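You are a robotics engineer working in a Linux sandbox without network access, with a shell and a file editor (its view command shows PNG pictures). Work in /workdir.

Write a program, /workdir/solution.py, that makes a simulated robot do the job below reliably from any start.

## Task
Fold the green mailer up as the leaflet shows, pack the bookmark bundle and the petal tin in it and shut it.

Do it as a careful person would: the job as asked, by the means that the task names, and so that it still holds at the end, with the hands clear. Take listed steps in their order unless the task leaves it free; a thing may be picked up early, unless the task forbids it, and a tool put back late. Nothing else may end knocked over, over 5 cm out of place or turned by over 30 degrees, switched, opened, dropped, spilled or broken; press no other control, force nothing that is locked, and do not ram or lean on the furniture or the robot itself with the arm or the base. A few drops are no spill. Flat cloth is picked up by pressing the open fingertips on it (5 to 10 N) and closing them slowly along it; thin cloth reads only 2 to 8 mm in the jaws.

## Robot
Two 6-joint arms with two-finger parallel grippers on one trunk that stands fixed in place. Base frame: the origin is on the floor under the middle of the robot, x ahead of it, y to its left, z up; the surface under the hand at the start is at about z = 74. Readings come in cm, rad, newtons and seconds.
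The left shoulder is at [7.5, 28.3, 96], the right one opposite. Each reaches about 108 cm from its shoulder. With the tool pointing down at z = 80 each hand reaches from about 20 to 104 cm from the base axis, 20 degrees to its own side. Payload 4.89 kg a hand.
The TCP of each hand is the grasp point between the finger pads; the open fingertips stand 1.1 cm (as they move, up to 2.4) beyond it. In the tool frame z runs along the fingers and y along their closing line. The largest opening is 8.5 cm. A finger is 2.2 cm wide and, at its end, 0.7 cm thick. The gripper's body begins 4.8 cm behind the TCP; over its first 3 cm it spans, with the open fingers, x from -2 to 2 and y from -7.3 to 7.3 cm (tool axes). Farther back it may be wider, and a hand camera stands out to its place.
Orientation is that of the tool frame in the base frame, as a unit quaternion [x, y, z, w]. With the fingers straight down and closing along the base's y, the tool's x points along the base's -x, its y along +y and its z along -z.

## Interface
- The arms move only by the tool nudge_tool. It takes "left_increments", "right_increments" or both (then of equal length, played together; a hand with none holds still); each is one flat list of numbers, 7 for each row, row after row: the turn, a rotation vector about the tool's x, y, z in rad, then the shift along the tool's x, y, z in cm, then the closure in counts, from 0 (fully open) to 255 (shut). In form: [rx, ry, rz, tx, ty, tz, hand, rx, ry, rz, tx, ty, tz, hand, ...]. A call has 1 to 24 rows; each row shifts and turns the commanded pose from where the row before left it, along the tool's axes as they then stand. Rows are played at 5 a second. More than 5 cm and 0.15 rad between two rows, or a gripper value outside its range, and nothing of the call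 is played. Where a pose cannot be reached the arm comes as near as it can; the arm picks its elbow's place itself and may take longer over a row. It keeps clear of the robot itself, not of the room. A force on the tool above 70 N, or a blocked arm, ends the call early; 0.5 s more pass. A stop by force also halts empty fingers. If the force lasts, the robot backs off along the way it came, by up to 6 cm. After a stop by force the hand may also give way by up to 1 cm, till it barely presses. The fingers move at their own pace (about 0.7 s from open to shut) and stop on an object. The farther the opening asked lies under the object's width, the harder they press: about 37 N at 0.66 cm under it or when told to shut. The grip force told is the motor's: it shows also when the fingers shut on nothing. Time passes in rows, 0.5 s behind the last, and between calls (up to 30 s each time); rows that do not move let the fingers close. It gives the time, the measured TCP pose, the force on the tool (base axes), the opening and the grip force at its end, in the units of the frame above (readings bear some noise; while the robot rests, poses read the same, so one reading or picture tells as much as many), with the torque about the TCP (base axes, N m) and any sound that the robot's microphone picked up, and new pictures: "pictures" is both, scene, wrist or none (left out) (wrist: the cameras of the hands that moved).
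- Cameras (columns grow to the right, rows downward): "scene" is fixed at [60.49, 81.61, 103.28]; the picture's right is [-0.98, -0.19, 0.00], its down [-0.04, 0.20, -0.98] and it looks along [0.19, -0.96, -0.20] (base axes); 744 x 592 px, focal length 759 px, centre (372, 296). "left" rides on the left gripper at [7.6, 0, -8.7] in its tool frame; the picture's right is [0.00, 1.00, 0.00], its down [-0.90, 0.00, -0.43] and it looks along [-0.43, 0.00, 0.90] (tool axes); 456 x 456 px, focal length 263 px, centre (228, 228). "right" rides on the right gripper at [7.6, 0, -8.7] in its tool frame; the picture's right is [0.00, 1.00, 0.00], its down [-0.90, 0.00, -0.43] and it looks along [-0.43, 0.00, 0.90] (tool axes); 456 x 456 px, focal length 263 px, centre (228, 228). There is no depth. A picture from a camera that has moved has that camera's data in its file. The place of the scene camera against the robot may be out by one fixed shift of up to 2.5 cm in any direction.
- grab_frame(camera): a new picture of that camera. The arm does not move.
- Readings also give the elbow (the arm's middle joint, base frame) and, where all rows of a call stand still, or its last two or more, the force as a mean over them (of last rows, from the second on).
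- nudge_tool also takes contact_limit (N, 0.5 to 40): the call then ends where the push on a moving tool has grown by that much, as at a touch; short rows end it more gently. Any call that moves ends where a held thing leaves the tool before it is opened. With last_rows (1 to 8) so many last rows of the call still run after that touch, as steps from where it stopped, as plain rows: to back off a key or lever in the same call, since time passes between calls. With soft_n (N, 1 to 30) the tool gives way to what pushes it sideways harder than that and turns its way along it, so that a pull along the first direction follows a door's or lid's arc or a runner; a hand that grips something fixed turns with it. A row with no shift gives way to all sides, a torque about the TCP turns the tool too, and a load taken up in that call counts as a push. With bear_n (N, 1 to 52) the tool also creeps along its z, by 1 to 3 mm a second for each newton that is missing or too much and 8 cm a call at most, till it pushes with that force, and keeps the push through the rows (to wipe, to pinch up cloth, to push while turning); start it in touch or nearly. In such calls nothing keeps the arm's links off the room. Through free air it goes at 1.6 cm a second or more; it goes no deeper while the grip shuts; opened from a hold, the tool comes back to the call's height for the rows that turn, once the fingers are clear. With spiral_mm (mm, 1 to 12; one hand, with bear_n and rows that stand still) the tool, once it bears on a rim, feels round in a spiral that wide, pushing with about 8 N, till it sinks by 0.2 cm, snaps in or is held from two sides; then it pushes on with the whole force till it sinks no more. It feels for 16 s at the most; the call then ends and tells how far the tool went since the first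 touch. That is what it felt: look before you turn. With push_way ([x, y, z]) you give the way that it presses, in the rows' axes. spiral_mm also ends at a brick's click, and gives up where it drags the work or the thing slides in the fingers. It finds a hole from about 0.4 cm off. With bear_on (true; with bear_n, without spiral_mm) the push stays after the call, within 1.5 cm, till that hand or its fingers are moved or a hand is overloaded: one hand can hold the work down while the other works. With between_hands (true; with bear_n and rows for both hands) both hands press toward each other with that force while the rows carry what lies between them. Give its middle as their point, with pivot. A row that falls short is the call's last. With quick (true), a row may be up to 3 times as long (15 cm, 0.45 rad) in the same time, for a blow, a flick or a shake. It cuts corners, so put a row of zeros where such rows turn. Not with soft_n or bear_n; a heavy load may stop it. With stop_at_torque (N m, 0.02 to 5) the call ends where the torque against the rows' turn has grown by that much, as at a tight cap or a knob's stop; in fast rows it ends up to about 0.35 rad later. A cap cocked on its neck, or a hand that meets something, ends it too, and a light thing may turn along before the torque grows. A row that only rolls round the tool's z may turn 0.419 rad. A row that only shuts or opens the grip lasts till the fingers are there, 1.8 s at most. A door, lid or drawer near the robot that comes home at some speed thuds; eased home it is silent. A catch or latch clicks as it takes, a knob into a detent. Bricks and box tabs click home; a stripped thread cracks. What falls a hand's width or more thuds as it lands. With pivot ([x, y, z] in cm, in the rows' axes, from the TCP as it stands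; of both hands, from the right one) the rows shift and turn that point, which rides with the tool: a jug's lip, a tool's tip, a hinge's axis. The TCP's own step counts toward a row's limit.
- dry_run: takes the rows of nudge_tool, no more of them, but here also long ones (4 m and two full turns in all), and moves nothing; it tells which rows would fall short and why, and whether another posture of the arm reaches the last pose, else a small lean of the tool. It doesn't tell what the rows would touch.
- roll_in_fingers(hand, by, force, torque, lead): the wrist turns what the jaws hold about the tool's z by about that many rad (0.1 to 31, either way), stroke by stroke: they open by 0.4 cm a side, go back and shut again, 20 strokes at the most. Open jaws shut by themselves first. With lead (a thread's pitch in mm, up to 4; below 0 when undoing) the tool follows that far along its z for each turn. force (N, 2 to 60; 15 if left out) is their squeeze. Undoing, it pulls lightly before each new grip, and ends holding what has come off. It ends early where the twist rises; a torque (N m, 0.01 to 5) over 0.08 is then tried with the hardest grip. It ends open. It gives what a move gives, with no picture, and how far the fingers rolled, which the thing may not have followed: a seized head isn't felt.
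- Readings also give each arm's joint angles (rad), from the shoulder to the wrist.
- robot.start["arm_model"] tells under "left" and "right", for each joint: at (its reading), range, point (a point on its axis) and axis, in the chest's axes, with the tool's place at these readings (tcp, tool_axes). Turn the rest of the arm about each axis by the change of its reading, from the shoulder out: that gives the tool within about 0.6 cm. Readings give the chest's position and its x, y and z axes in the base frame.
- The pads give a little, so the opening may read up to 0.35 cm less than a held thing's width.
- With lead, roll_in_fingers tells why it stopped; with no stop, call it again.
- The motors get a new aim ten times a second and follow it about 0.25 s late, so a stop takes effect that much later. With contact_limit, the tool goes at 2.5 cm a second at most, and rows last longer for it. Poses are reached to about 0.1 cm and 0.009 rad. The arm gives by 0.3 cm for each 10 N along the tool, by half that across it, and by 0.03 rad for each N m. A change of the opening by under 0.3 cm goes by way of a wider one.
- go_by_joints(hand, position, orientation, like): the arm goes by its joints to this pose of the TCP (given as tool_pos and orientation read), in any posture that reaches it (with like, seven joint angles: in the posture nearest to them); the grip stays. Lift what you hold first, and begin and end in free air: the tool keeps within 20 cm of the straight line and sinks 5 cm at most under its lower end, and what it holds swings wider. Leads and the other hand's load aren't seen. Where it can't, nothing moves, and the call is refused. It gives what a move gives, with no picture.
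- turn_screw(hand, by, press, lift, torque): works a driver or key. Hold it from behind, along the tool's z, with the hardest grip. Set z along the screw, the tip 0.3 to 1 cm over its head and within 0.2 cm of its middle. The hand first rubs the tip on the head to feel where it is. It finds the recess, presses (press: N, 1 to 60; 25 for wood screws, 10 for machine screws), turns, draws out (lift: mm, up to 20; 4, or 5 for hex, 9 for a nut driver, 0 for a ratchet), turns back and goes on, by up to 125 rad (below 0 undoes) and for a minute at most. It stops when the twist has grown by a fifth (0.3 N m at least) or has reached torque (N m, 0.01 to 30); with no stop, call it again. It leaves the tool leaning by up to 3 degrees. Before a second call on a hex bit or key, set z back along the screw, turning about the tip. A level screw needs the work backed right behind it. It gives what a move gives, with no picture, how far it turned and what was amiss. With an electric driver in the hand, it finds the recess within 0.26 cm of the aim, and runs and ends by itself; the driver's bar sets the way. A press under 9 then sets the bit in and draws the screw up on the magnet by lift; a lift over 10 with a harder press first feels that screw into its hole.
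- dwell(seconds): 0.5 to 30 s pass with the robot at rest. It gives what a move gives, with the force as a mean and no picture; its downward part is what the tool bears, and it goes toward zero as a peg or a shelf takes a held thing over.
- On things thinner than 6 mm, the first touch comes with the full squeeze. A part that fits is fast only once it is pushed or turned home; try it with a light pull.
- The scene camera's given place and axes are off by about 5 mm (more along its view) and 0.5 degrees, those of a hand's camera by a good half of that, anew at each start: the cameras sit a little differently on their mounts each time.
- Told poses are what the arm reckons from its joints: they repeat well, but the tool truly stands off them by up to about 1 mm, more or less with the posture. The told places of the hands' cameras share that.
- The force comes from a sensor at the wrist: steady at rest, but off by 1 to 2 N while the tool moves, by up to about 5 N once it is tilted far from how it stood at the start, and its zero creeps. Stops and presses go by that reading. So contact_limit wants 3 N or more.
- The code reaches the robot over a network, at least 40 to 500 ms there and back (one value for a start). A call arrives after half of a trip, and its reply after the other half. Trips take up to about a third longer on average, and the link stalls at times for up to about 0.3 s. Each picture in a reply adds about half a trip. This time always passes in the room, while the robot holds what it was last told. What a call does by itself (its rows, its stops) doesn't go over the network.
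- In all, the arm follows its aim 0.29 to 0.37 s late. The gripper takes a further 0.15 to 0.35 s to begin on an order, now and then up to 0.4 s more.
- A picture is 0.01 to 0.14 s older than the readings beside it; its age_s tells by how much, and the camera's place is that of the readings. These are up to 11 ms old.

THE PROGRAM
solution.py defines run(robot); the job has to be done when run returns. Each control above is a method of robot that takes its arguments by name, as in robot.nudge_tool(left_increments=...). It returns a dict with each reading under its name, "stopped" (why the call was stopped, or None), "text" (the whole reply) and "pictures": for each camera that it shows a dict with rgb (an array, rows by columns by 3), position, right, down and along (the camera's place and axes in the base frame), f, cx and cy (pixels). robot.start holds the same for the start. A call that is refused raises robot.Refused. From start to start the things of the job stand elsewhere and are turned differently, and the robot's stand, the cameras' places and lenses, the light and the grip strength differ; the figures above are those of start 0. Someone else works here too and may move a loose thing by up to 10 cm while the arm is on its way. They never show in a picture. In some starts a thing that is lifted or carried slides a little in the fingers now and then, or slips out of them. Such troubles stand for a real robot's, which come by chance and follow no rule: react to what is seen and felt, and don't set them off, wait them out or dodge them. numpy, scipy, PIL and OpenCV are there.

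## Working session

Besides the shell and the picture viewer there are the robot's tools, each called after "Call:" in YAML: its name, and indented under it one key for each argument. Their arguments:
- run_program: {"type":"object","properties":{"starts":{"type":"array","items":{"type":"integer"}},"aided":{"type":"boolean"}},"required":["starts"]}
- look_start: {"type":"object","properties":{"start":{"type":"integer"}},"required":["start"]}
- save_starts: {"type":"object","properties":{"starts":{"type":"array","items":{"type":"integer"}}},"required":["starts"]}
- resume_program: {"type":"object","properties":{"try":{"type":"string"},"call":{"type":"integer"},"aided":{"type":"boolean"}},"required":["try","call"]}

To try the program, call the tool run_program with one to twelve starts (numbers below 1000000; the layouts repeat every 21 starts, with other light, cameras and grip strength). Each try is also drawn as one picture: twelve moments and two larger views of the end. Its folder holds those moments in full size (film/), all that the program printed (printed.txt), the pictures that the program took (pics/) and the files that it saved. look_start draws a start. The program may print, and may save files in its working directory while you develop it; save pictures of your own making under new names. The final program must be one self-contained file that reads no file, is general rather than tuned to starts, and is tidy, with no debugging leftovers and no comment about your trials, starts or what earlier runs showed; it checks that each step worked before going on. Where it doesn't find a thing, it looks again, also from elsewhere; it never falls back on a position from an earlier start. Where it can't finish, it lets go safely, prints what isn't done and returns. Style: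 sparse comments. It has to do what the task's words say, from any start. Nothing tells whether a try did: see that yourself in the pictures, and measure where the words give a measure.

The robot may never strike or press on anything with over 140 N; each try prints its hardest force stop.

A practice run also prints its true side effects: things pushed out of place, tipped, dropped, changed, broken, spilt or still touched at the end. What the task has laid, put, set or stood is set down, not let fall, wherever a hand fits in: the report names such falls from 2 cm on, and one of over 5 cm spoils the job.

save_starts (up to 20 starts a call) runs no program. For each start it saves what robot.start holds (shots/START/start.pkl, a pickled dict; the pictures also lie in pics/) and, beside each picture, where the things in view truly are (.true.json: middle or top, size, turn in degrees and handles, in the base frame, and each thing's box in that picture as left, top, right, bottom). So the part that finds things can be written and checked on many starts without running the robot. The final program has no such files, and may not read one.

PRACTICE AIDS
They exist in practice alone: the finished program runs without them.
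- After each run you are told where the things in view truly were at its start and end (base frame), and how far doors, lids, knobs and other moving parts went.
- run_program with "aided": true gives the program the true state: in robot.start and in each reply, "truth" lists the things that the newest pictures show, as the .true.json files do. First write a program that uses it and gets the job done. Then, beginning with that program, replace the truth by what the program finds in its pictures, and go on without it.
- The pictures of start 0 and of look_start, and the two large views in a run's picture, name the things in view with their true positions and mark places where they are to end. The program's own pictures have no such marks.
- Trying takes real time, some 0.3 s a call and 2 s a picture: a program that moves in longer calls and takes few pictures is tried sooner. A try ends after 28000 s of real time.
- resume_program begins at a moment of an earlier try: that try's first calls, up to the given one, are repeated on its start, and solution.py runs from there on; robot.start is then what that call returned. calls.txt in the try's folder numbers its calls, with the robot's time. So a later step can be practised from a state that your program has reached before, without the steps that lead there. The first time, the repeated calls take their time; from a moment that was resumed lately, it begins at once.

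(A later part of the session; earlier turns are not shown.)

View /workdir/tmp/a.png

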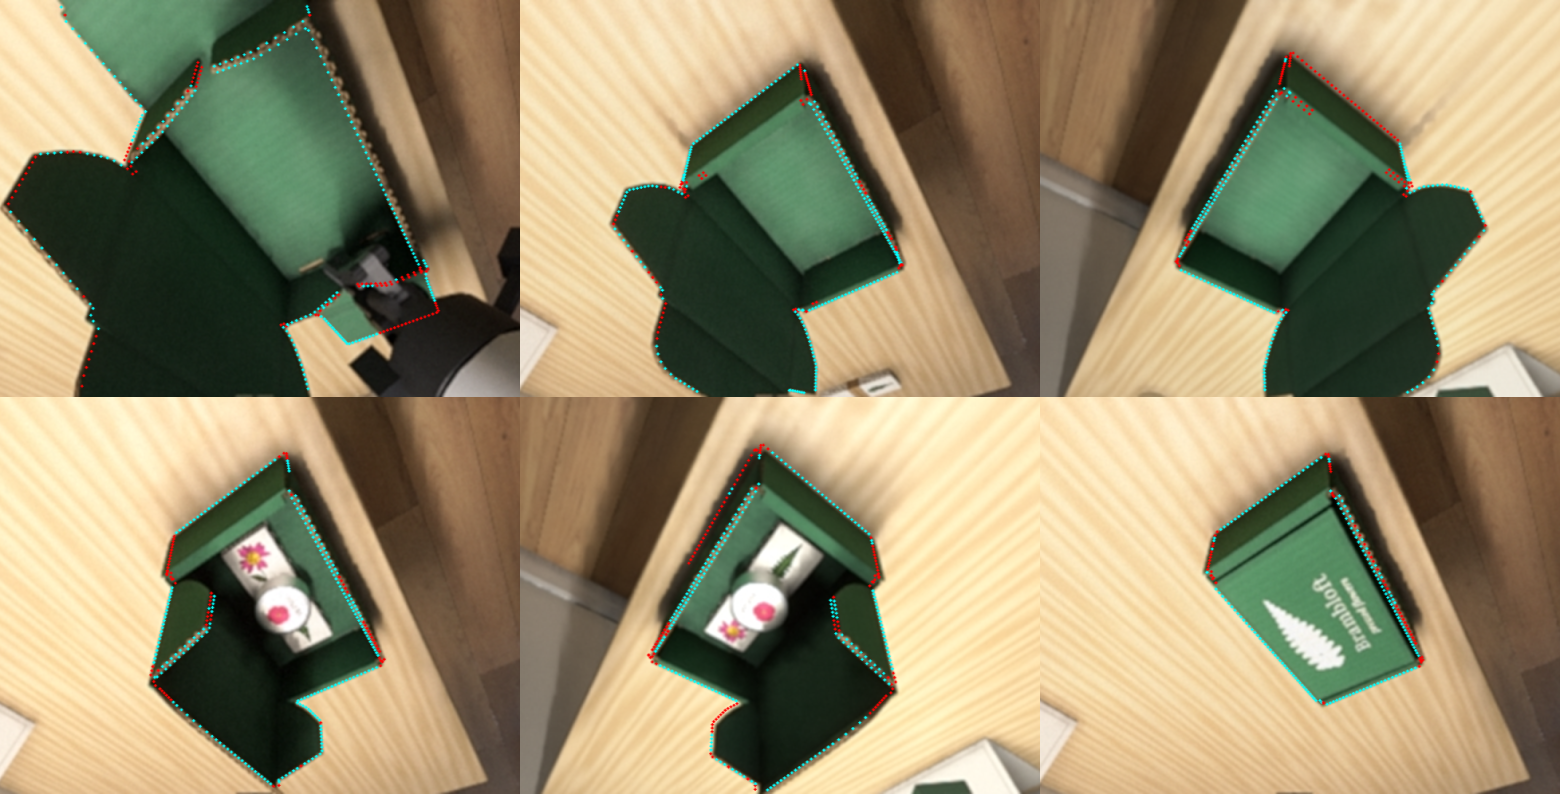

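```bash
cd /workdir; ls; ls dev dev/p; wc -l dev/p/*; cat dev/p/core.py
```

```text
__pycache__
dev
pics
runs
shots
solution.py
start0
tmp
dev:
base0.py
lab.py
last
mk
mock.py
ops0_proven.py
p
p_old
sheet.py
vis.py

dev/p:
core.py
dev.py
find.py
job.py
model.py
moves.py
ops0.py
  222 dev/p/core.py
  100 dev/p/dev.py
  115 dev/p/find.py
  420 dev/p/job.py
  247 dev/p/model.py
  148 dev/p/moves.py
  301 dev/p/ops0.py
 1553 total
import itertools

import cv2
import numpy as np
from scipy import ndimage
from scipy.spatial.transform import Rotation

TABLE = 74.0
TIP = 2.4
FULL = 8.53
RIGHT, LEFT = 1, -1
NAME = {RIGHT: "right", LEFT: "left"}
X, Y, UP = np.eye(3)
HALF = 0.15
GREEN, PINK = 0.06, 0.12


class Trouble(Exception):
    pass


class Stopped(Trouble):
    pass


def vec(*values):
    return np.array(values, float)


def unit(v):
    return v / np.linalg.norm(v)


def cos(degrees):
    return np.cos(np.radians(degrees))


def sin(degrees):
    return np.sin(np.radians(degrees))


def wrap(degrees):
    return (degrees + 180) % 360 - 180


def ramp(x, xs, ys):
    return float(np.interp(x, xs, ys))


def way(azimuth):
    return np.stack([cos(azimuth), sin(azimuth), 0 * azimuth], axis=-1)


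def azimuth(v):
    return np.degrees(np.arctan2(v[1], v[0]))


def turn(axis, degrees):
    return Rotation.from_rotvec(np.asarray(axis, float) * np.radians(degrees)).as_matrix()


def attitude(camera, lean=0.0, toward=0.0):
    """Fingers down, the hand's camera on the given side, the wrist leaning toward an azimuth."""
    return turn(way(toward + 90), lean) @ turn(UP, camera) @ np.diag([1.0, -1.0, -1.0])


def reach_of_fingers(gap):
    """How far the fingertips stand behind their place when shut."""
    return np.sqrt(5.715 ** 2 - (gap / 2 - 0.55) ** 2) - 5.69


class Pose:
    """Where the ends of the shut fingers are, the tool's axes, and the opening."""

    def __init__(self, p, R, gap=0.0):
        self.p, self.R, self.gap = np.asarray(p, float), R, gap

    @property
    def tcp(self):
        return self.p - TIP * self.R[:, 2]

    def moved(self, shift):
        return Pose(self.p + shift, self.R, self.gap)

    def raised(self, height):
        return self.moved(UP * height)

    def backed(self, length):
        return self.moved(-length * self.R[:, 2])

    def opened(self, gap):
        return Pose(self.p, self.R, gap)

    def turned(self, R, about):
        return Pose(about + R @ (self.p - about), R @ self.R, self.gap)


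def touching(point, push, R, gap=0.0):
    """The pose in which the fingertips, pushing along push, just touch a face at point."""
    n = R.T @ unit(push)
    ahead = reach_of_fingers(gap)
    corners = [vec(x, y * (gap / 2 + thick), ahead - back)
               for x in (-1, 1) for y in (-1, 1) for thick, back in ((0.6, 0.05), (1.2, 0.7))]
    lead = max(c @ n for c in corners)
    return Pose(point - lead * unit(push), R, gap)


def shoulder(side):
    return vec(6, -42 * side, 96)


def spare_reach(side, pose):
    return 89 - np.linalg.norm(pose.backed(26.6).p - shoulder(side))


def viewpoint(target, bearing, lean, distance, gap=0.0):
    """The pose in which the hand's camera sees the target from that side and distance."""
    R = attitude(bearing, lean, bearing)
    return Pose(target - R @ (distance * vec(-0.12, 0, 1) + vec(7.6, 0, -8.7 - TIP)), R, gap)


class Place:
    """A frame on the table. The mailer's has x to its right side and y to its lid."""

    def __init__(self, x, y, yaw, z):
        self.o, self.yaw, self.M = vec(x, y, z), yaw, turn(UP, yaw)

    def point(self, p):
        return self.o + np.asarray(p, float) @ self.M.T

    def local(self, p):
        return (p - self.o) @ self.M

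    def pose(self, pose, side):
        """A pose of this frame in the base frame; mirrored for the left side."""
        mirror = np.diag([side, 1.0, 1.0])
        return Pose(self.point(mirror @ pose.p), self.M @ mirror @ pose.R @ np.diag([1.0, side, 1.0]), pose.gap)

    def toward(self, goal, about=np.zeros(3)):
        """The places on the way to goal, turning about a point of this frame."""
        start, shift, swing = self.point(about), goal.point(about) - self.point(about), wrap(goal.yaw - self.yaw)
        places = []
        for t in np.linspace(0, 1, int(max(np.linalg.norm(shift) / 2, abs(swing) / 5)) + 2):
            yaw = self.yaw + t * swing
            places.append(Place(*(start + t * shift - turn(UP, yaw) @ about)[:2], yaw, self.o[2]))
        return places


class Arms:
    def __init__(self, robot):
        self.robot, self.now = robot, robot.start
        self.aim = {side: self.measured(side, FULL) for side in NAME}

    def read(self, side, what):
        return np.array(self.now[f"{NAME[side]}_{what}"], float)

    def measured(self, side, gap=None):
        R = Rotation.from_quat(self.read(side, "orientation")).as_matrix()
        return Pose(self.read(side, "tool_pos") + TIP * R[:, 2], R, self.gap(side) if gap is None else gap)

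    def gap(self, side):
        return float(self.read(side, "finger_gap"))

    def force(self, side):
        return self.read(side, "wrist_force")

    @staticmethod
    def lean_and_heading(side, pose):
        """The heading is counted so that the wrist's last joint never has to pass its stop."""
        up = -pose.R[:, 2]
        axis = np.cross(UP, up)
        lean = axis / max(np.linalg.norm(axis), 1e-9) * np.arccos(np.clip(up[2], -1, 1))
        heading = azimuth(Rotation.from_rotvec(-lean).apply(pose.R[:, 0]))
        out = pose.backed(26.6).p - shoulder(side)
        middle = azimuth(out) - side * np.degrees(np.arcsin(13.3 / max(np.hypot(*out[:2]), 20))) + 180
        return lean, middle + wrap(heading - middle)

    def steps(self, side, path, stride, swing):
        out, a = [], self.aim[side]
        for b in path:
            (lean_a, head_a), (lean_b, head_b) = self.lean_and_heading(side, a), self.lean_and_heading(side, b)
            if abs(wrap(head_b - head_a)) < 20:
                head_b = head_a + wrap(head_b - head_a)
            angle = np.hypot(np.linalg.norm(lean_b - lean_a), np.radians(head_b - head_a))
            n = max(1, int(np.ceil(max(np.linalg.norm(b.p - a.p) / stride, angle / swing) - 1e-6)))
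            for t in np.arange(1, n + 1) / n:
                R = Rotation.from_rotvec(lean_a + t * (lean_b - lean_a)).as_matrix()
                out.append(Pose(a.p + t * (b.p - a.p), R @ attitude(head_a + t * (head_b - head_a)), b.gap))
            a = b
        return out

    def rows(self, side, steps):
        out, a = [], self.aim[side]
        for b in steps:
            out += [*Rotation.from_matrix(a.R.T @ b.R).as_rotvec(), *(a.R.T @ (b.tcp - a.tcp)),
                    round(255 * np.clip(1 - b.gap / FULL, 0, 1))]
            a = b
        return [float(v) for v in out]

    def play(self, paths, speed=18.0, swing=0.12, **options):
        """Moves the hands along their paths together. Gives why it was stopped, if it was."""
        plan = {side: self.steps(side, path, speed / 5, swing) for side, path in paths.items()}
        n = max(map(len, plan.values()))
        plan = {side: steps + steps[-1:] * (n - len(steps)) for side, steps in plan.items()}
        for i in range(0, n, 24):
            part = {side: steps[i:i + 24] for side, steps in plan.items()}
            rows = {f"{NAME[side]}_increments": self.rows(side, steps) for side, steps in part.items()}
            self.now = self.robot.nudge_tool(**rows, **options)
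            why = self.now["stopped"]
            self.aim.update({side: steps[-1] for side, steps in part.items()})
            if why or "out of reach" in self.now["text"]:
                self.aim = {side: self.measured(side, aim.gap) for side, aim in self.aim.items()}
                return why or "out of reach"
        return None

    def move(self, paths, **options):
        """Like play, where nothing should stop the hands. Card may spring out of the fingers."""
        why = self.play(paths, **options)
        if why and "left the tool" in why:
            why = self.play({side: path[-1:] for side, path in paths.items()}, **options)
        if why:
            raise Stopped(why)
```

```bash
cd /workdir; cat dev/p/model.py
```

```text
def both_halves(half):
    return half + [(-x, y) for x, y in reversed(half)]


def cut_out():
    """Each panel of the blank: its parent, the way it sticks out, its outline from hinge to hinge."""
    panels = {
        "base": (None, None, both_halves([(9.32, -5.65), (9.32, 5.65)])),
        "front": ("base", -Y, both_halves([(9.02, -5.65), (9.02, -11.45)])),
        "back": ("base", Y, both_halves([(9.02, 5.65), (9.02, 11.45)])),
        "lid": ("back", Y, both_halves([(8.25, 11.45), (8.25, 22.37)])),
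        "tuck": ("lid", Y, both_halves([(7.7, 22.37), (7.7, 25.3), (7.45, 26.4), (6.7, 27.2), (5.6, 27.5)])),
    }
    ear = [(9.02, 5.95), (13.75, 5.95), (14.2, 6.5), (14.2, 9.6), (11.75, 11.03), (9.02, 11.24)]
    one_side = {
        "front ear": ("front", [(x, -y) for x, y in ear]),
        "back ear": ("back", ear),
        "wing": ("lid", [(8.25, 11.6), (10.05, 12.4), (11.7, 14.1), (13.07, 16.3), (13.07, 20), (8.25, 21.72)]),
        "outer": ("base", [(9.32, -5.65), (15.13, -5.77), (15.13, 5.77), (9.32, 5.65)]),
        "top": ("outer", [(15.13, -5.45), (15.8, -5.4), (15.8, 5.4), (15.13, 5.45)]),
        "inner": ("top", [(15.8, -5.32), (21.38, -5.05), (21.38, 5.05), (15.8, 5.32)]),
    }
    for side in NAME:
        for name, (parent, outline) in one_side.items():
            parent = (parent, side) if parent in one_side else parent
            panels[name, side] = (parent, side * X, [(side * x, y) for x, y in outline])
    return panels


class Panel:
    def __init__(self, parent, out, outline):
        self.parent, self.out = parent, out
        self.corners = np.array([(x, y, HALF) for x, y in outline])
        self.sides = np.roll(self.corners, -1, axis=0) - self.corners
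        normals = np.cross(self.sides, UP) / np.linalg.norm(self.sides, axis=1, keepdims=True)
        self.normals = normals * np.sign((self.corners[0] - self.corners.mean(axis=0)) @ normals[0])

    def outside(self, points):
        """How far points of the flat blank lie outside this panel."""
        return (points @ self.normals.T - (self.corners * self.normals).sum(axis=1)).max(axis=-1)

    def rim(self, spacing=0.4):
        counts = (np.linalg.norm(self.sides, axis=1) / spacing).astype(int)
        points = [corner + side * (k + 0.5) / n for corner, side, n in zip(self.corners, self.sides, counts)
                  for k in range(n)]
        return np.array(points), np.repeat(self.normals, counts, axis=0)


PANELS = {name: Panel(*spec) for name, spec in cut_out().items()}


def all_rims():
    """Points on the panels' rims: their panel, place and outward normal, and whose crease they lie on, if any."""
    rims = []
    for i, (name, panel) in enumerate(PANELS.items()):
        points, normals = panel.rim()
        crease = np.full(len(points), -1)
        for j, (other, neighbour) in enumerate(PANELS.items()):
            if other == panel.parent or neighbour.parent == name:
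                crease[neighbour.outside(points + 0.02 * normals) < 0] = max(i, j)
        rims.append((np.full(len(points), i), points, normals, crease))
    return [np.concatenate(column) for column in zip(*rims)]


RIM_PANEL, RIM, RIM_NORMAL, RIM_CREASE = all_rims()


def carried(frames, panel, points):
    """Points of the flat blank, each carried along by its panel."""
    R, t = (np.array(column)[panel] for column in zip(*frames.values()))
    return np.einsum("nij,nj->ni", R, points) + t


class Mailer(Place):
    """The mailer's place and the angles of its creases."""

    def __init__(self, x, y, yaw, z, folds=None):
        super().__init__(x, y, yaw, z)
        self.folds = {**dict.fromkeys(PANELS, 0.0), **(folds or {})}

    def stepped(self, steps):
        x, y, z = self.o + [steps.get(axis, 0) for axis in "xyz"]
        folds = {name: angle + steps.get(name, 0) for name, angle in self.folds.items()}
        return Mailer(x, y, self.yaw + steps.get("yaw", 0), z, folds)

    def folded(self, folds):
        return Mailer(*self.o[:2], self.yaw, self.o[2], {**self.folds, **folds})

    def moved_to(self, place):
        return Mailer(*place.o[:2], place.yaw, self.o[2], self.folds)

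    def frames(self):
        """For each panel, the turn and shift that take the flat blank's points to the base frame."""
        frames = {"base": (self.M, self.o)}
        for name, panel in list(PANELS.items())[1:]:
            R, t = frames[panel.parent]
            fold = turn(np.cross(panel.out, UP), self.folds[name])
            frames[name] = R @ fold, t + R @ (panel.corners[0] - fold @ panel.corners[0])
        return frames


def hidden(frames, eye, points, beyond=False):
    """Whether some panel lies between the eye and each point, or anywhere along that ray."""
    blocked = np.zeros(len(points), bool)
    for name, (R, t) in frames.items():
        start, rays = (eye - t) @ R, (points - eye) @ R
        depth = (HALF - start[2]) / (rays[:, 2] + 1e-9)
        near = beyond or depth < 1 - 0.1 / np.linalg.norm(rays, axis=1)
        blocked |= near & (depth > 0) & (PANELS[name].outside(start + depth[:, None] * rays) < 0.1)
    return blocked


class View:
    """The part of a hand's picture that its fingers leave free. mount corrects the camera's turn and place."""

    def __init__(self, picture, mount):
        self.rgb = np.asarray(picture["rgb"], np.float32)[:int(picture["cy"] + 0.08 * picture["f"])]
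        self.told = np.array([picture[key] for key in ("right", "down", "along")], float)
        self.position, self.f = np.array(picture["position"], float), picture["f"]
        self.centre, self.mount = vec(picture["cx"], picture["cy"]) - 0.5, mount
        red, green, blue = cv2.split(cv2.GaussianBlur(self.rgb, (0, 0), 0.6))
        self.green = (green - red) / (green + red + 20)
        ratios = (red / (green + 1))[self.green > 2 * GREEN]
        self.foreign = red - green * (np.median(ratios) if ratios.size else 0.7)
        self.apart = self.foreign / (0.17 * green + 8)
        self.pink = (np.minimum(red - green, 2 * (blue - green) + 50)) / (red + green + 20)
        self.white, self.light = np.log(blue + 10), np.log(red + green + 20)

    @property
    def eye(self):
        return self.position + self.mount[3:] @ self.told

    @property
    def axes(self):
        return Rotation.from_rotvec(self.mount[:3]).as_matrix() @ self.told

    def pixels(self, points):
        local = (points - self.eye) @ self.axes.T
        return self.centre + self.f * local[..., :2] / np.maximum(local[..., 2:], 1e-3)

    def on_level(self, pixel, z):
        ray = np.append((pixel - self.centre) / self.f, 1) @ self.axes
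        return self.eye + ray * (z - self.eye[2]) / min(ray[2], -1e-3)

    def holds(self, pixels, margin=2):
        return ((pixels > margin) & (pixels < vec(*self.green.shape[::-1]) - 1 - margin)).all(axis=-1)

    @staticmethod
    def sample(image, pixels):
        return ndimage.map_coordinates(image, [pixels[..., 1], pixels[..., 0]], order=1, mode="nearest")

    def at(self, image, points):
        """The image's values at points of the room, NaN where they are out of view."""
        pixels = self.pixels(points)
        return np.where(self.holds(pixels), self.sample(image, pixels), np.nan)


class Outline:
    """The points where the green of a mailer should end in a view: at its silhouette and beside its cut edges."""

    def __init__(self, mailer, view):
        def blocked(points, beyond=False):
            return hidden(frames, view.eye, carried(frames, RIM_PANEL, points), beyond)

        self.view, frames = view, mailer.frames()
        sight = np.array([(view.eye - t) @ R for R, t in frames.values()])[RIM_PANEL] - RIM
        distance = np.linalg.norm(sight, axis=1)
        face, bend = np.sign(sight[:, 2:]), np.array(list(mailer.folds.values()))[RIM_CREASE] * (RIM_CREASE >= 0)
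        cut = (RIM_CREASE < 0) & (2 * HALF * (sight * RIM_NORMAL).sum(axis=1) * view.f > distance ** 2)
        corner = RIM + face * HALF * (UP - np.tan(np.radians(np.minimum(bend, 100)) / 2)[:, None] * RIM_NORMAL)
        free = ~cut & (np.abs(sight[:, 2]) > 0.15 * distance) & ((RIM_CREASE < 0) | (face[:, 0] < 0) & (bend > 30))
        free &= ~blocked(corner - 0.15 * RIM_NORMAL) & ~blocked(corner + 0.5 * RIM_NORMAL, True)
        cut &= ~blocked(RIM + 0.15 * RIM_NORMAL)
        kinds = [(free, corner, RIM_NORMAL)]
        kinds += [(cut & blocked(RIM + s * 3 * HALF * UP, True), RIM + s * HALF * UP, 0 * RIM - s * UP) for s in (1, -1)]
        keep, points, outward = (np.concatenate(column) for column in zip(*kinds))
        panel, tangent = np.tile(RIM_PANEL, 3), np.tile(np.cross(RIM_NORMAL, UP), (3, 1))
        keep &= view.holds(view.pixels(carried(frames, panel, points)))
        self.panel, self.points = panel[keep], points[keep]
        self.at = self.pixels(frames)
        along, away = (self.pixels(frames, 0.05 * step[keep]) - self.at for step in (tangent, outward))
        across = along[:, ::-1] * vec(1, -1) / np.linalg.norm(along, axis=1, keepdims=True)
        self.across = across * np.sign((across * away).sum(axis=1, keepdims=True))
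        self.scale = view.f / np.tile(distance, 3)[keep]

    def pixels(self, frames, step=0.0):
        return self.view.pixels(carried(frames, self.panel, self.points + step))

    def shift(self, frames):
        return ((self.pixels(frames) - self.at) * self.across).sum(axis=1)

    def edges(self, window):
        """How many pixels farther out the green does end, NaN where it doesn't within window cm."""
        if not len(self.at):
            return np.zeros(0)
        limit = np.maximum(window * self.scale, 1.5)[:, None]
        steps = np.arange(-np.ceil(limit.max()) - 2, np.ceil(limit.max()) + 2.1, 0.5)
        pixels = self.at[:, None] + steps[:, None] * self.across[:, None]
        foreign, apart = self.view.sample(self.view.foreign, pixels), self.view.sample(self.view.apart, pixels)
        rise, steps = foreign[:, 6:-2] - foreign[:, 2:-6], steps[4:-4]
        ends = (apart[:, :-8] < 1) & (apart[:, 5:-3].clip(min=apart[:, 8:]) > 0.8) & (np.abs(steps) <= limit)
        ends &= (rise > 5) & (rise >= np.roll(rise, 1, axis=1)) & (rise >= np.roll(rise, -1, axis=1))
        best = (ends * np.minimum(rise, 30) / (1 + (steps / limit) ** 2)).argmax(axis=1).clip(1, len(steps) - 2)
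        before, peak, after = (rise[np.arange(len(best)), best + k] for k in (-1, 0, 1))
        between = np.clip(0.25 * (after - before) / np.maximum(2 * peak - before - after, 1e-3), -0.25, 0.25)
        return np.where(ends.any(axis=1), steps[best] + between, np.nan)


def fit(mailer, views, spread, mounts=(), windows=(1.2, 0.8, 0.5, 0.3, 0.2, 0.15)):
    """Adjusts the values named in spread, each known about that well, and the given camera mounts."""
    mount_spread = [0.005] * 3 + [0.25] * 3
    sigma = np.array([*spread.values()] + mount_spread * len(mounts))
    moved = np.concatenate([np.zeros(len(spread)), *mounts])
    for window in windows:
        outlines, frames = [Outline(mailer, view) for view in views], mailer.frames()
        found = np.concatenate([outline.edges(window) for outline in outlines])
        scale = np.concatenate([outline.scale for outline in outlines])
        slopes = []
        for name in spread:
            nudged = mailer.stepped({name: 1e-3}).frames()
            slopes.append(np.concatenate([outline.shift(nudged) for outline in outlines]) / 1e-3)
        for mount in mounts:
            for k in range(6):
                mount[k] += 1e-5
                slopes.append(np.concatenate([outline.shift(frames) for outline in outlines]) / 1e-5)
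                mount[k] -= 1e-5
        seen = ~np.isnan(found)
        J, found, step = np.array(slopes).T[seen], found[seen], np.zeros(len(sigma))
        noise = np.maximum(0.4 * window * scale[seen], 0.5)
        for _ in range(5):
            weight = 1 / (noise ** 2 + (found - J @ step) ** 2) ** 2 * noise ** 2 / 4
            step = np.linalg.solve(J.T * weight @ J + np.diag(sigma ** -2.0), J.T * weight @ found - moved / sigma ** 2)
        moved += step
        mailer = mailer.stepped(dict(zip(spread, step)))
        for mount, change in zip(mounts, step[len(spread):].reshape(-1, 6)):
            mount += change
    return mailer


def agreement(mailer, views, names=PANELS, window=0.2):
    """How many outline points of these panels the views confirm, and how many they should show."""
    chosen = [i for i, name in enumerate(PANELS) if name in names]
    outlines = [Outline(mailer, view) for view in views]
    met = np.concatenate([~np.isnan(outline.edges(window))[np.isin(outline.panel, chosen)] for outline in outlines])
    return met.sum(), len(met)
```

```bash
cd /workdir; cat dev/p/find.py
```

```text
def grid(xs, ys, z):
    return np.stack(np.meshgrid(xs, ys, [z], indexing="ij"), axis=-1)[:, :, 0]


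def off_blank(points):
    """How far points of the mailer's frame lie outside the flat blank."""
    return np.min([panel.outside(points) for panel in PANELS.values()], axis=0)


def green_map(views, z):
    """Cells of 1 cm on the table's level: 1 where the views show green, -1 where not, 0 where none shows it."""
    cells = grid(np.arange(10, 140), np.arange(-110, 110), z)
    votes = sum(np.nan_to_num(np.sign(view.at(view.green, cells) - GREEN)) for view in views)
    return cells, np.sign(votes).astype(np.float32)


def find_blank(views, z):
    cells, green = green_map(views, z + 2 * HALF)
    around = grid(np.arange(-31, 32), np.arange(-31, 32), 0)
    found = []
    for yaw in range(0, 360, 6):
        off = off_blank(around @ turn(UP, yaw))
        shape = np.select([off < 0.1, off < 3], [1.0, -1.0]).astype(np.float32)
        likeness = cv2.filter2D(green, -1, shape, borderType=cv2.BORDER_CONSTANT) / np.abs(shape).sum()
        found.append((likeness.max(), *cells.reshape(-1, 3)[likeness.argmax(), :2], yaw))
    likeness, x, y, yaw = max(found)
    if likeness < 0.45:
        return None
    return fit(Mailer(x, y, wrap(yaw), z), views, dict(x=3, y=3, yaw=10), windows=(2, 1.2, 0.8, 0.5, 0.4))


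def find_table_edge(views, blank):
    """The table's near edge as a place whose y points into the table, and how far it runs along x."""
    def brightening(inward, offset):
        foot = way(inward)[..., None, :] * offset[..., None, None] + blank.o[2] * UP
        points = foot + way(inward - 90)[..., None, :] * along[:, None]
        step = 0.7 * way(inward)[..., None, :]
        seen = [np.where(view.at(view.green, points + step) < GREEN,
                         view.at(view.light, points + step) - view.at(view.light, points - step), np.nan)
                for view in views]
        return np.nan_to_num(np.fmax.reduce(np.clip(seen, -0.1, 0.5)))

    along, inward, offset = np.arange(-100.0, 100, 4), 0, 55
    for turns, shifts in ((np.arange(-64, 65, 1.0), np.arange(-35, 35, 1.0)), (np.arange(-1, 1, 0.1),) * 2):
        inward, offset = np.meshgrid(inward + turns, offset + shifts)
        score = brightening(inward, offset).sum(axis=-1)
        score[(way(inward) * blank.o).sum(axis=-1) < offset] = 0
        best = score >= 0.98 * score.max()
        inward, offset = np.median(inward[best]), np.median(offset[best])
    if score.max() < 2:
        return None
    along = np.arange(-100.0, 100)
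    stretch = along[ndimage.median_filter(brightening(inward, offset), 9) > 0.2]
    return Place(*(offset * way(inward))[:2], inward - 90, blank.o[2]), (stretch.min(), stretch.max())


class Thing:
    """Something to pack: white on top, with a pink flower that far from its middle."""

    def __init__(self, name, length, width, height, flower):
        self.name, self.length, self.width, self.height, self.flower = name, length, width, height, flower
        self.round = length == width
        if self.round:
            self.normals = way(np.arange(0, 360, 12.0))
            self.rim = self.normals * (width / 2 - 0.2)
        else:
            sides = [(x * X + s * width / 2 * Y, s * Y) for s in (-1, 1) for x in np.arange(-6, 6.1, 0.8) if abs(x) > 1.5]
            ends = [(s * length / 2 * X + y * Y, s * X) for s in (-1, 1) for y in np.arange(-1.75, 1.8, 0.5)]
            self.rim, self.normals = map(np.array, zip(*sides, *ends))
        self.place = None

    def likeness(self, view, centres, yaw, widths):
        M = turn(UP, yaw)
        inner, outer = (view.at(view.white, centres[:, None, None] + (self.rim + s * widths[:, None, None] * self.normals) @ M.T)
                        for s in (-1, 1))
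        return np.nan_to_num(np.clip(inner - outer, -0.1, 0.25)).mean(axis=(1, 2)) / 0.25

    def match(self, view, flower):
        """The likeliest place of this thing round a flower, and its likeness from 0 to 1."""
        def best_of(candidates, span, widths):
            shifts = grid(np.linspace(-span, span, 11), np.linspace(-span, span, 11), 0).reshape(-1, 3)
            scores = [(self.likeness(view, centre + shifts, yaw, widths), centre, yaw) for centre, yaw in candidates]
            score, centre, yaw = max(scores, key=lambda entry: entry[0].max())
            return score.max(), centre + shifts[score.argmax()], yaw

        yaws = [0] if self.round else np.arange(0, 360, 5.0)
        _, centre, yaw = best_of([(flower - self.flower * way(yaw), yaw) for yaw in yaws], 1.5, vec(0.5))
        yaws = [0] if self.round else yaw + np.arange(-4, 4.1)
        return best_of([(centre, yaw) for yaw in yaws], 0.5, vec(0.15, 0.3, 0.5))


def flowers(view, z, count=4):
    """The pinkest spots of a view, as points at height z."""
    pink, pixels = view.pink.copy(), np.indices(view.pink.shape)[::-1].transpose(1, 2, 0)
    for _ in range(count):
        peak = pixels.reshape(-1, 2)[pink.argmax()]
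        off = np.linalg.norm(pixels - peak, axis=-1) * np.linalg.norm(view.on_level(peak, z) - view.eye) / view.f
        if pink.max() > PINK:
            yield view.on_level(pixels[(off < 2.5) & (pink >= 0.7 * pink.max())].mean(axis=0), z)
        pink[off < 3.5] = 0


def find_thing(thing, views, z):
    """Where the thing lies on a surface at height z, or None."""
    found = [thing.match(view, flower) for view in views for flower in flowers(view, z + thing.height)]
    score, centre, yaw = max(found, key=lambda match: match[0], default=(0, None, None))
    return Place(*centre[:2], yaw, z) if score > 0.75 else None


def measure(mailer, views, loose):
    """The mailer as the views show it; loose names the creases that have just been worked."""
    spread = {name: 8.0 if name in loose else 2.0 for name in PANELS if name != "base"}
    return fit(mailer, views, dict(x=1, y=1, yaw=4, **{}) | spread)
```

```bash
cd /workdir; cat dev/p/moves.py
```

```text
FRONT_HINGE, BACK_HINGE, LID_HINGE = vec(0, -5.65, HALF), vec(0, 5.65, HALF), vec(0, 5.95, 5.94)
LID_LENGTH = 10.92
HUB = vec(0, 4.7, 0)


def sweep(pose_at, start, end, step=8.0):
    return [pose_at(a) for a in np.linspace(start, end, int(abs(end - start) / step) + 2)]


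def notch(x, y, slope=0.0):
    """An inner corner of the blank's outline, and the outward normals of its two edges."""
    return vec(x, y, 0), np.array([np.sign(x) * X, unit(vec(np.sign(x) * slope, np.sign(y), 0)), UP])


def cages(sense):
    """Pairs of opposite notches in which two fingers can turn the blank in that sense."""
    pairs = [(notch(14.2 * sense, -5.77), notch(-14.2 * sense, 5.77))]
    pairs += [(notch(14.2 * s, -5.77), notch(-8.25 * s, 21.72, 0.36)) for s in (1, -1)]
    return pairs + [pair[::-1] for pair in pairs]


def in_notch(side, place, corner, normals, leaning, clear=0.15):
    """Shut fingers that stand on the table in a notch: upright, or leaning toward their shoulder."""
    home = azimuth(shoulder(side) - place.point(corner))
    R = attitude(home, 30 * leaning, home)
    size = np.abs(normals @ turn(UP, home - place.yaw)) @ vec(0.35 if leaning else 1.1, 0.55, 0)
    spot = place.point(corner + np.linalg.solve(normals, size + vec(clear, clear, 0.03)))
    return Pose(spot + leaning * (0.17 * way(home) - 1.1 * R[:, 0]), R)


# The poses below are the right hand's, in the mailer's frame. The left hand's are their mirror images.

def on_panel(hinge, out, up, angle, r, R):
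    """Fingertips behind a panel that has swung from out toward up, r from its hinge."""
    along, push = out * cos(angle) + up * sin(angle), up * cos(angle) - out * sin(angle)
    return touching(hinge + r * along - HALF * push, push, R)


def base_press():
    return touching(vec(0, 2.5, 2 * HALF), -UP, attitude(0, 30, 30))


def front_push(angle):
    R = attitude(-90, ramp(angle, (0, 140), (45, 20)), -90)
    return on_panel(FRONT_HINGE + 3 * X, -Y, UP, angle, ramp(angle, (0, 140), (5.2, 4.0)), R)


def tow_grip(angle, gap):
    return Pose(FRONT_HINGE + 1.5 * UP, attitude(180), gap).turned(turn(X, 90 - angle), FRONT_HINGE)


def front_grip(angle, gap):
    return Pose(FRONT_HINGE + vec(4.3, 0, 2.0), attitude(0, 25, 0), gap).turned(turn(X, 90 - angle), FRONT_HINGE)


def rolling_press(lean):
    spot = vec(0, -2.4, 2 * HALF)
    return Pose(spot + Y, attitude(-90)).turned(turn(X, lean), spot)


def back_push(angle):
    R = attitude(90, ramp(angle, (10, 50, 90, 138), (45, 65, 50, 30)), 90)
    return on_panel(BACK_HINGE, Y, UP, angle, ramp(angle, (55, 105), (21.0, 8.5)), R)


def back_ear_push(angle):
    wall = ramp(angle, (0, 40, 100, 160), (72, 77, 72, 59))
    R = attitude(0, ramp(angle, (40, 160), (42, 20)), ramp(angle, (0, 50, 160), (12, 0, -70)))
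    hinge = BACK_HINGE + vec(9, 1.5 * cos(wall), 1.5 * sin(wall))
    return on_panel(hinge, X, vec(0, -sin(wall), cos(wall)), angle, 3.5, R)


def front_ear_push(angle, wall=82):
    hinge = FRONT_HINGE + vec(9, -2 * cos(wall), 2 * sin(wall))
    return on_panel(hinge, X, vec(0, sin(wall), cos(wall)), angle, 3.3, attitude(-90, 90 - wall, -90))


def ear_grip(gap):
    return Pose(vec(9.08, 0.95, 0.82), attitude(-90, 28, -90), gap)


def brace(angle, roll):
    """The open hand lies on its side with one finger behind the back wall and the other over the base."""
    R = turn(X, -roll) @ attitude(180, 77, 0)
    corner = R @ vec(-1.1, FULL / 2, reach_of_fingers(FULL))
    return Pose(vec(7.9, 5.76, 3.3) - corner, R, FULL).turned(turn(X, angle - 87), BACK_HINGE)


def flap_push(angle):
    R = turn(X, ramp(angle, (20, 70), (0, 9))) @ attitude(-90, 45, 0)
    return on_panel(vec(9.32, -0.5, HALF), X, UP, angle, 11.0, R)


def roll_push(angle):
    """The inner finger rolls the inner wall over the ears while the outer one stays behind the outer wall."""
    top, lean = min(0.8 * angle, 90), ramp(angle, (45, 90, 135, 170), (45, 25, 10, 0))
    R = attitude(-90, lean, 0)
    along, push = vec(-sin(angle), 0, cos(angle)), vec(-cos(angle), 0, -sin(angle))
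    across = vec(cos(lean), 0, -sin(lean))
    lead = max(0, *(-(thick * across + back * R[:, 2]) @ push for thick, back in ((0.6, 0.05), (1.2, 0.7))))
    edge = vec(9.32 - 0.67 * sin(top), -0.5, 5.96 + 0.67 * cos(top)) + 4.4 * along - (HALF + lead) * push
    gap = max(0.0, (9.47 + ramp(angle, (135, 180), (0.3, 0)) - edge[0]) / cos(lean))
    return Pose(edge + across * gap / 2 - R[:, 2] * reach_of_fingers(gap), turn(X, 9) @ R, gap)


def wall_grip(gap):
    return Pose(vec(8.98, -2.5, 2.2), attitude(-90, 18, -90), gap)


def wall_press():
    R = attitude(0, 15, 0)
    return Pose(vec(9.47, -2.5, 6.15) + 0.5 * R[:, 0], R)


def lid_axes(angle):
    return vec(0, -sin(angle), cos(angle)), vec(0, -cos(angle), -sin(angle))


LID_END = LID_HINGE + LID_LENGTH * lid_axes(-3)[0]


def wing_push(angle):
    along, inward = lid_axes(-3)
    R = attitude(-90, 25, ramp(angle, (0, 60, 170), (15, 0, -80)))
    return on_panel(LID_HINGE + 8.2 * X + 5.8 * along, X, inward, angle, 3.7, R)


def tuck_grip(angle, gap):
    return Pose(LID_END + X + 2 * UP, attitude(0, 20, 0), gap).turned(turn(X, angle - 3), LID_END)


def lid_push(lid, gap=4.1):
    """One finger leads the lid down while the other keeps the tuck bent in."""
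    tuck = ramp(lid, (0, 55, 66, 74, 90), (105, 108, 108, 100, 90))
    lean = ramp(lid, (20, 55, 63, 74, 90), (0, 22, 22, 10, 0))
    down, behind = lid_axes(lid + tuck)
    drop = (HALF * cos(tuck) - HALF + gap * cos(lid - lean)) / sin(tuck)
    front = LID_HINGE + 2 * X + LID_LENGTH * lid_axes(lid)[0] + drop * down - HALF * behind
    R = attitude(0, lean, -90)
    return Pose(front + vec(0, cos(lean), sin(lean)) * gap / 2 - R[:, 2] * reach_of_fingers(gap), R, gap)


def tuck_push(angle):
    end = lid_push(-3)
    tip = end.p - Y * (end.gap / 2 + 0.3)
    return end.moved(LID_END + turn(X, angle - 105) @ (tip - LID_END) - tip)
```

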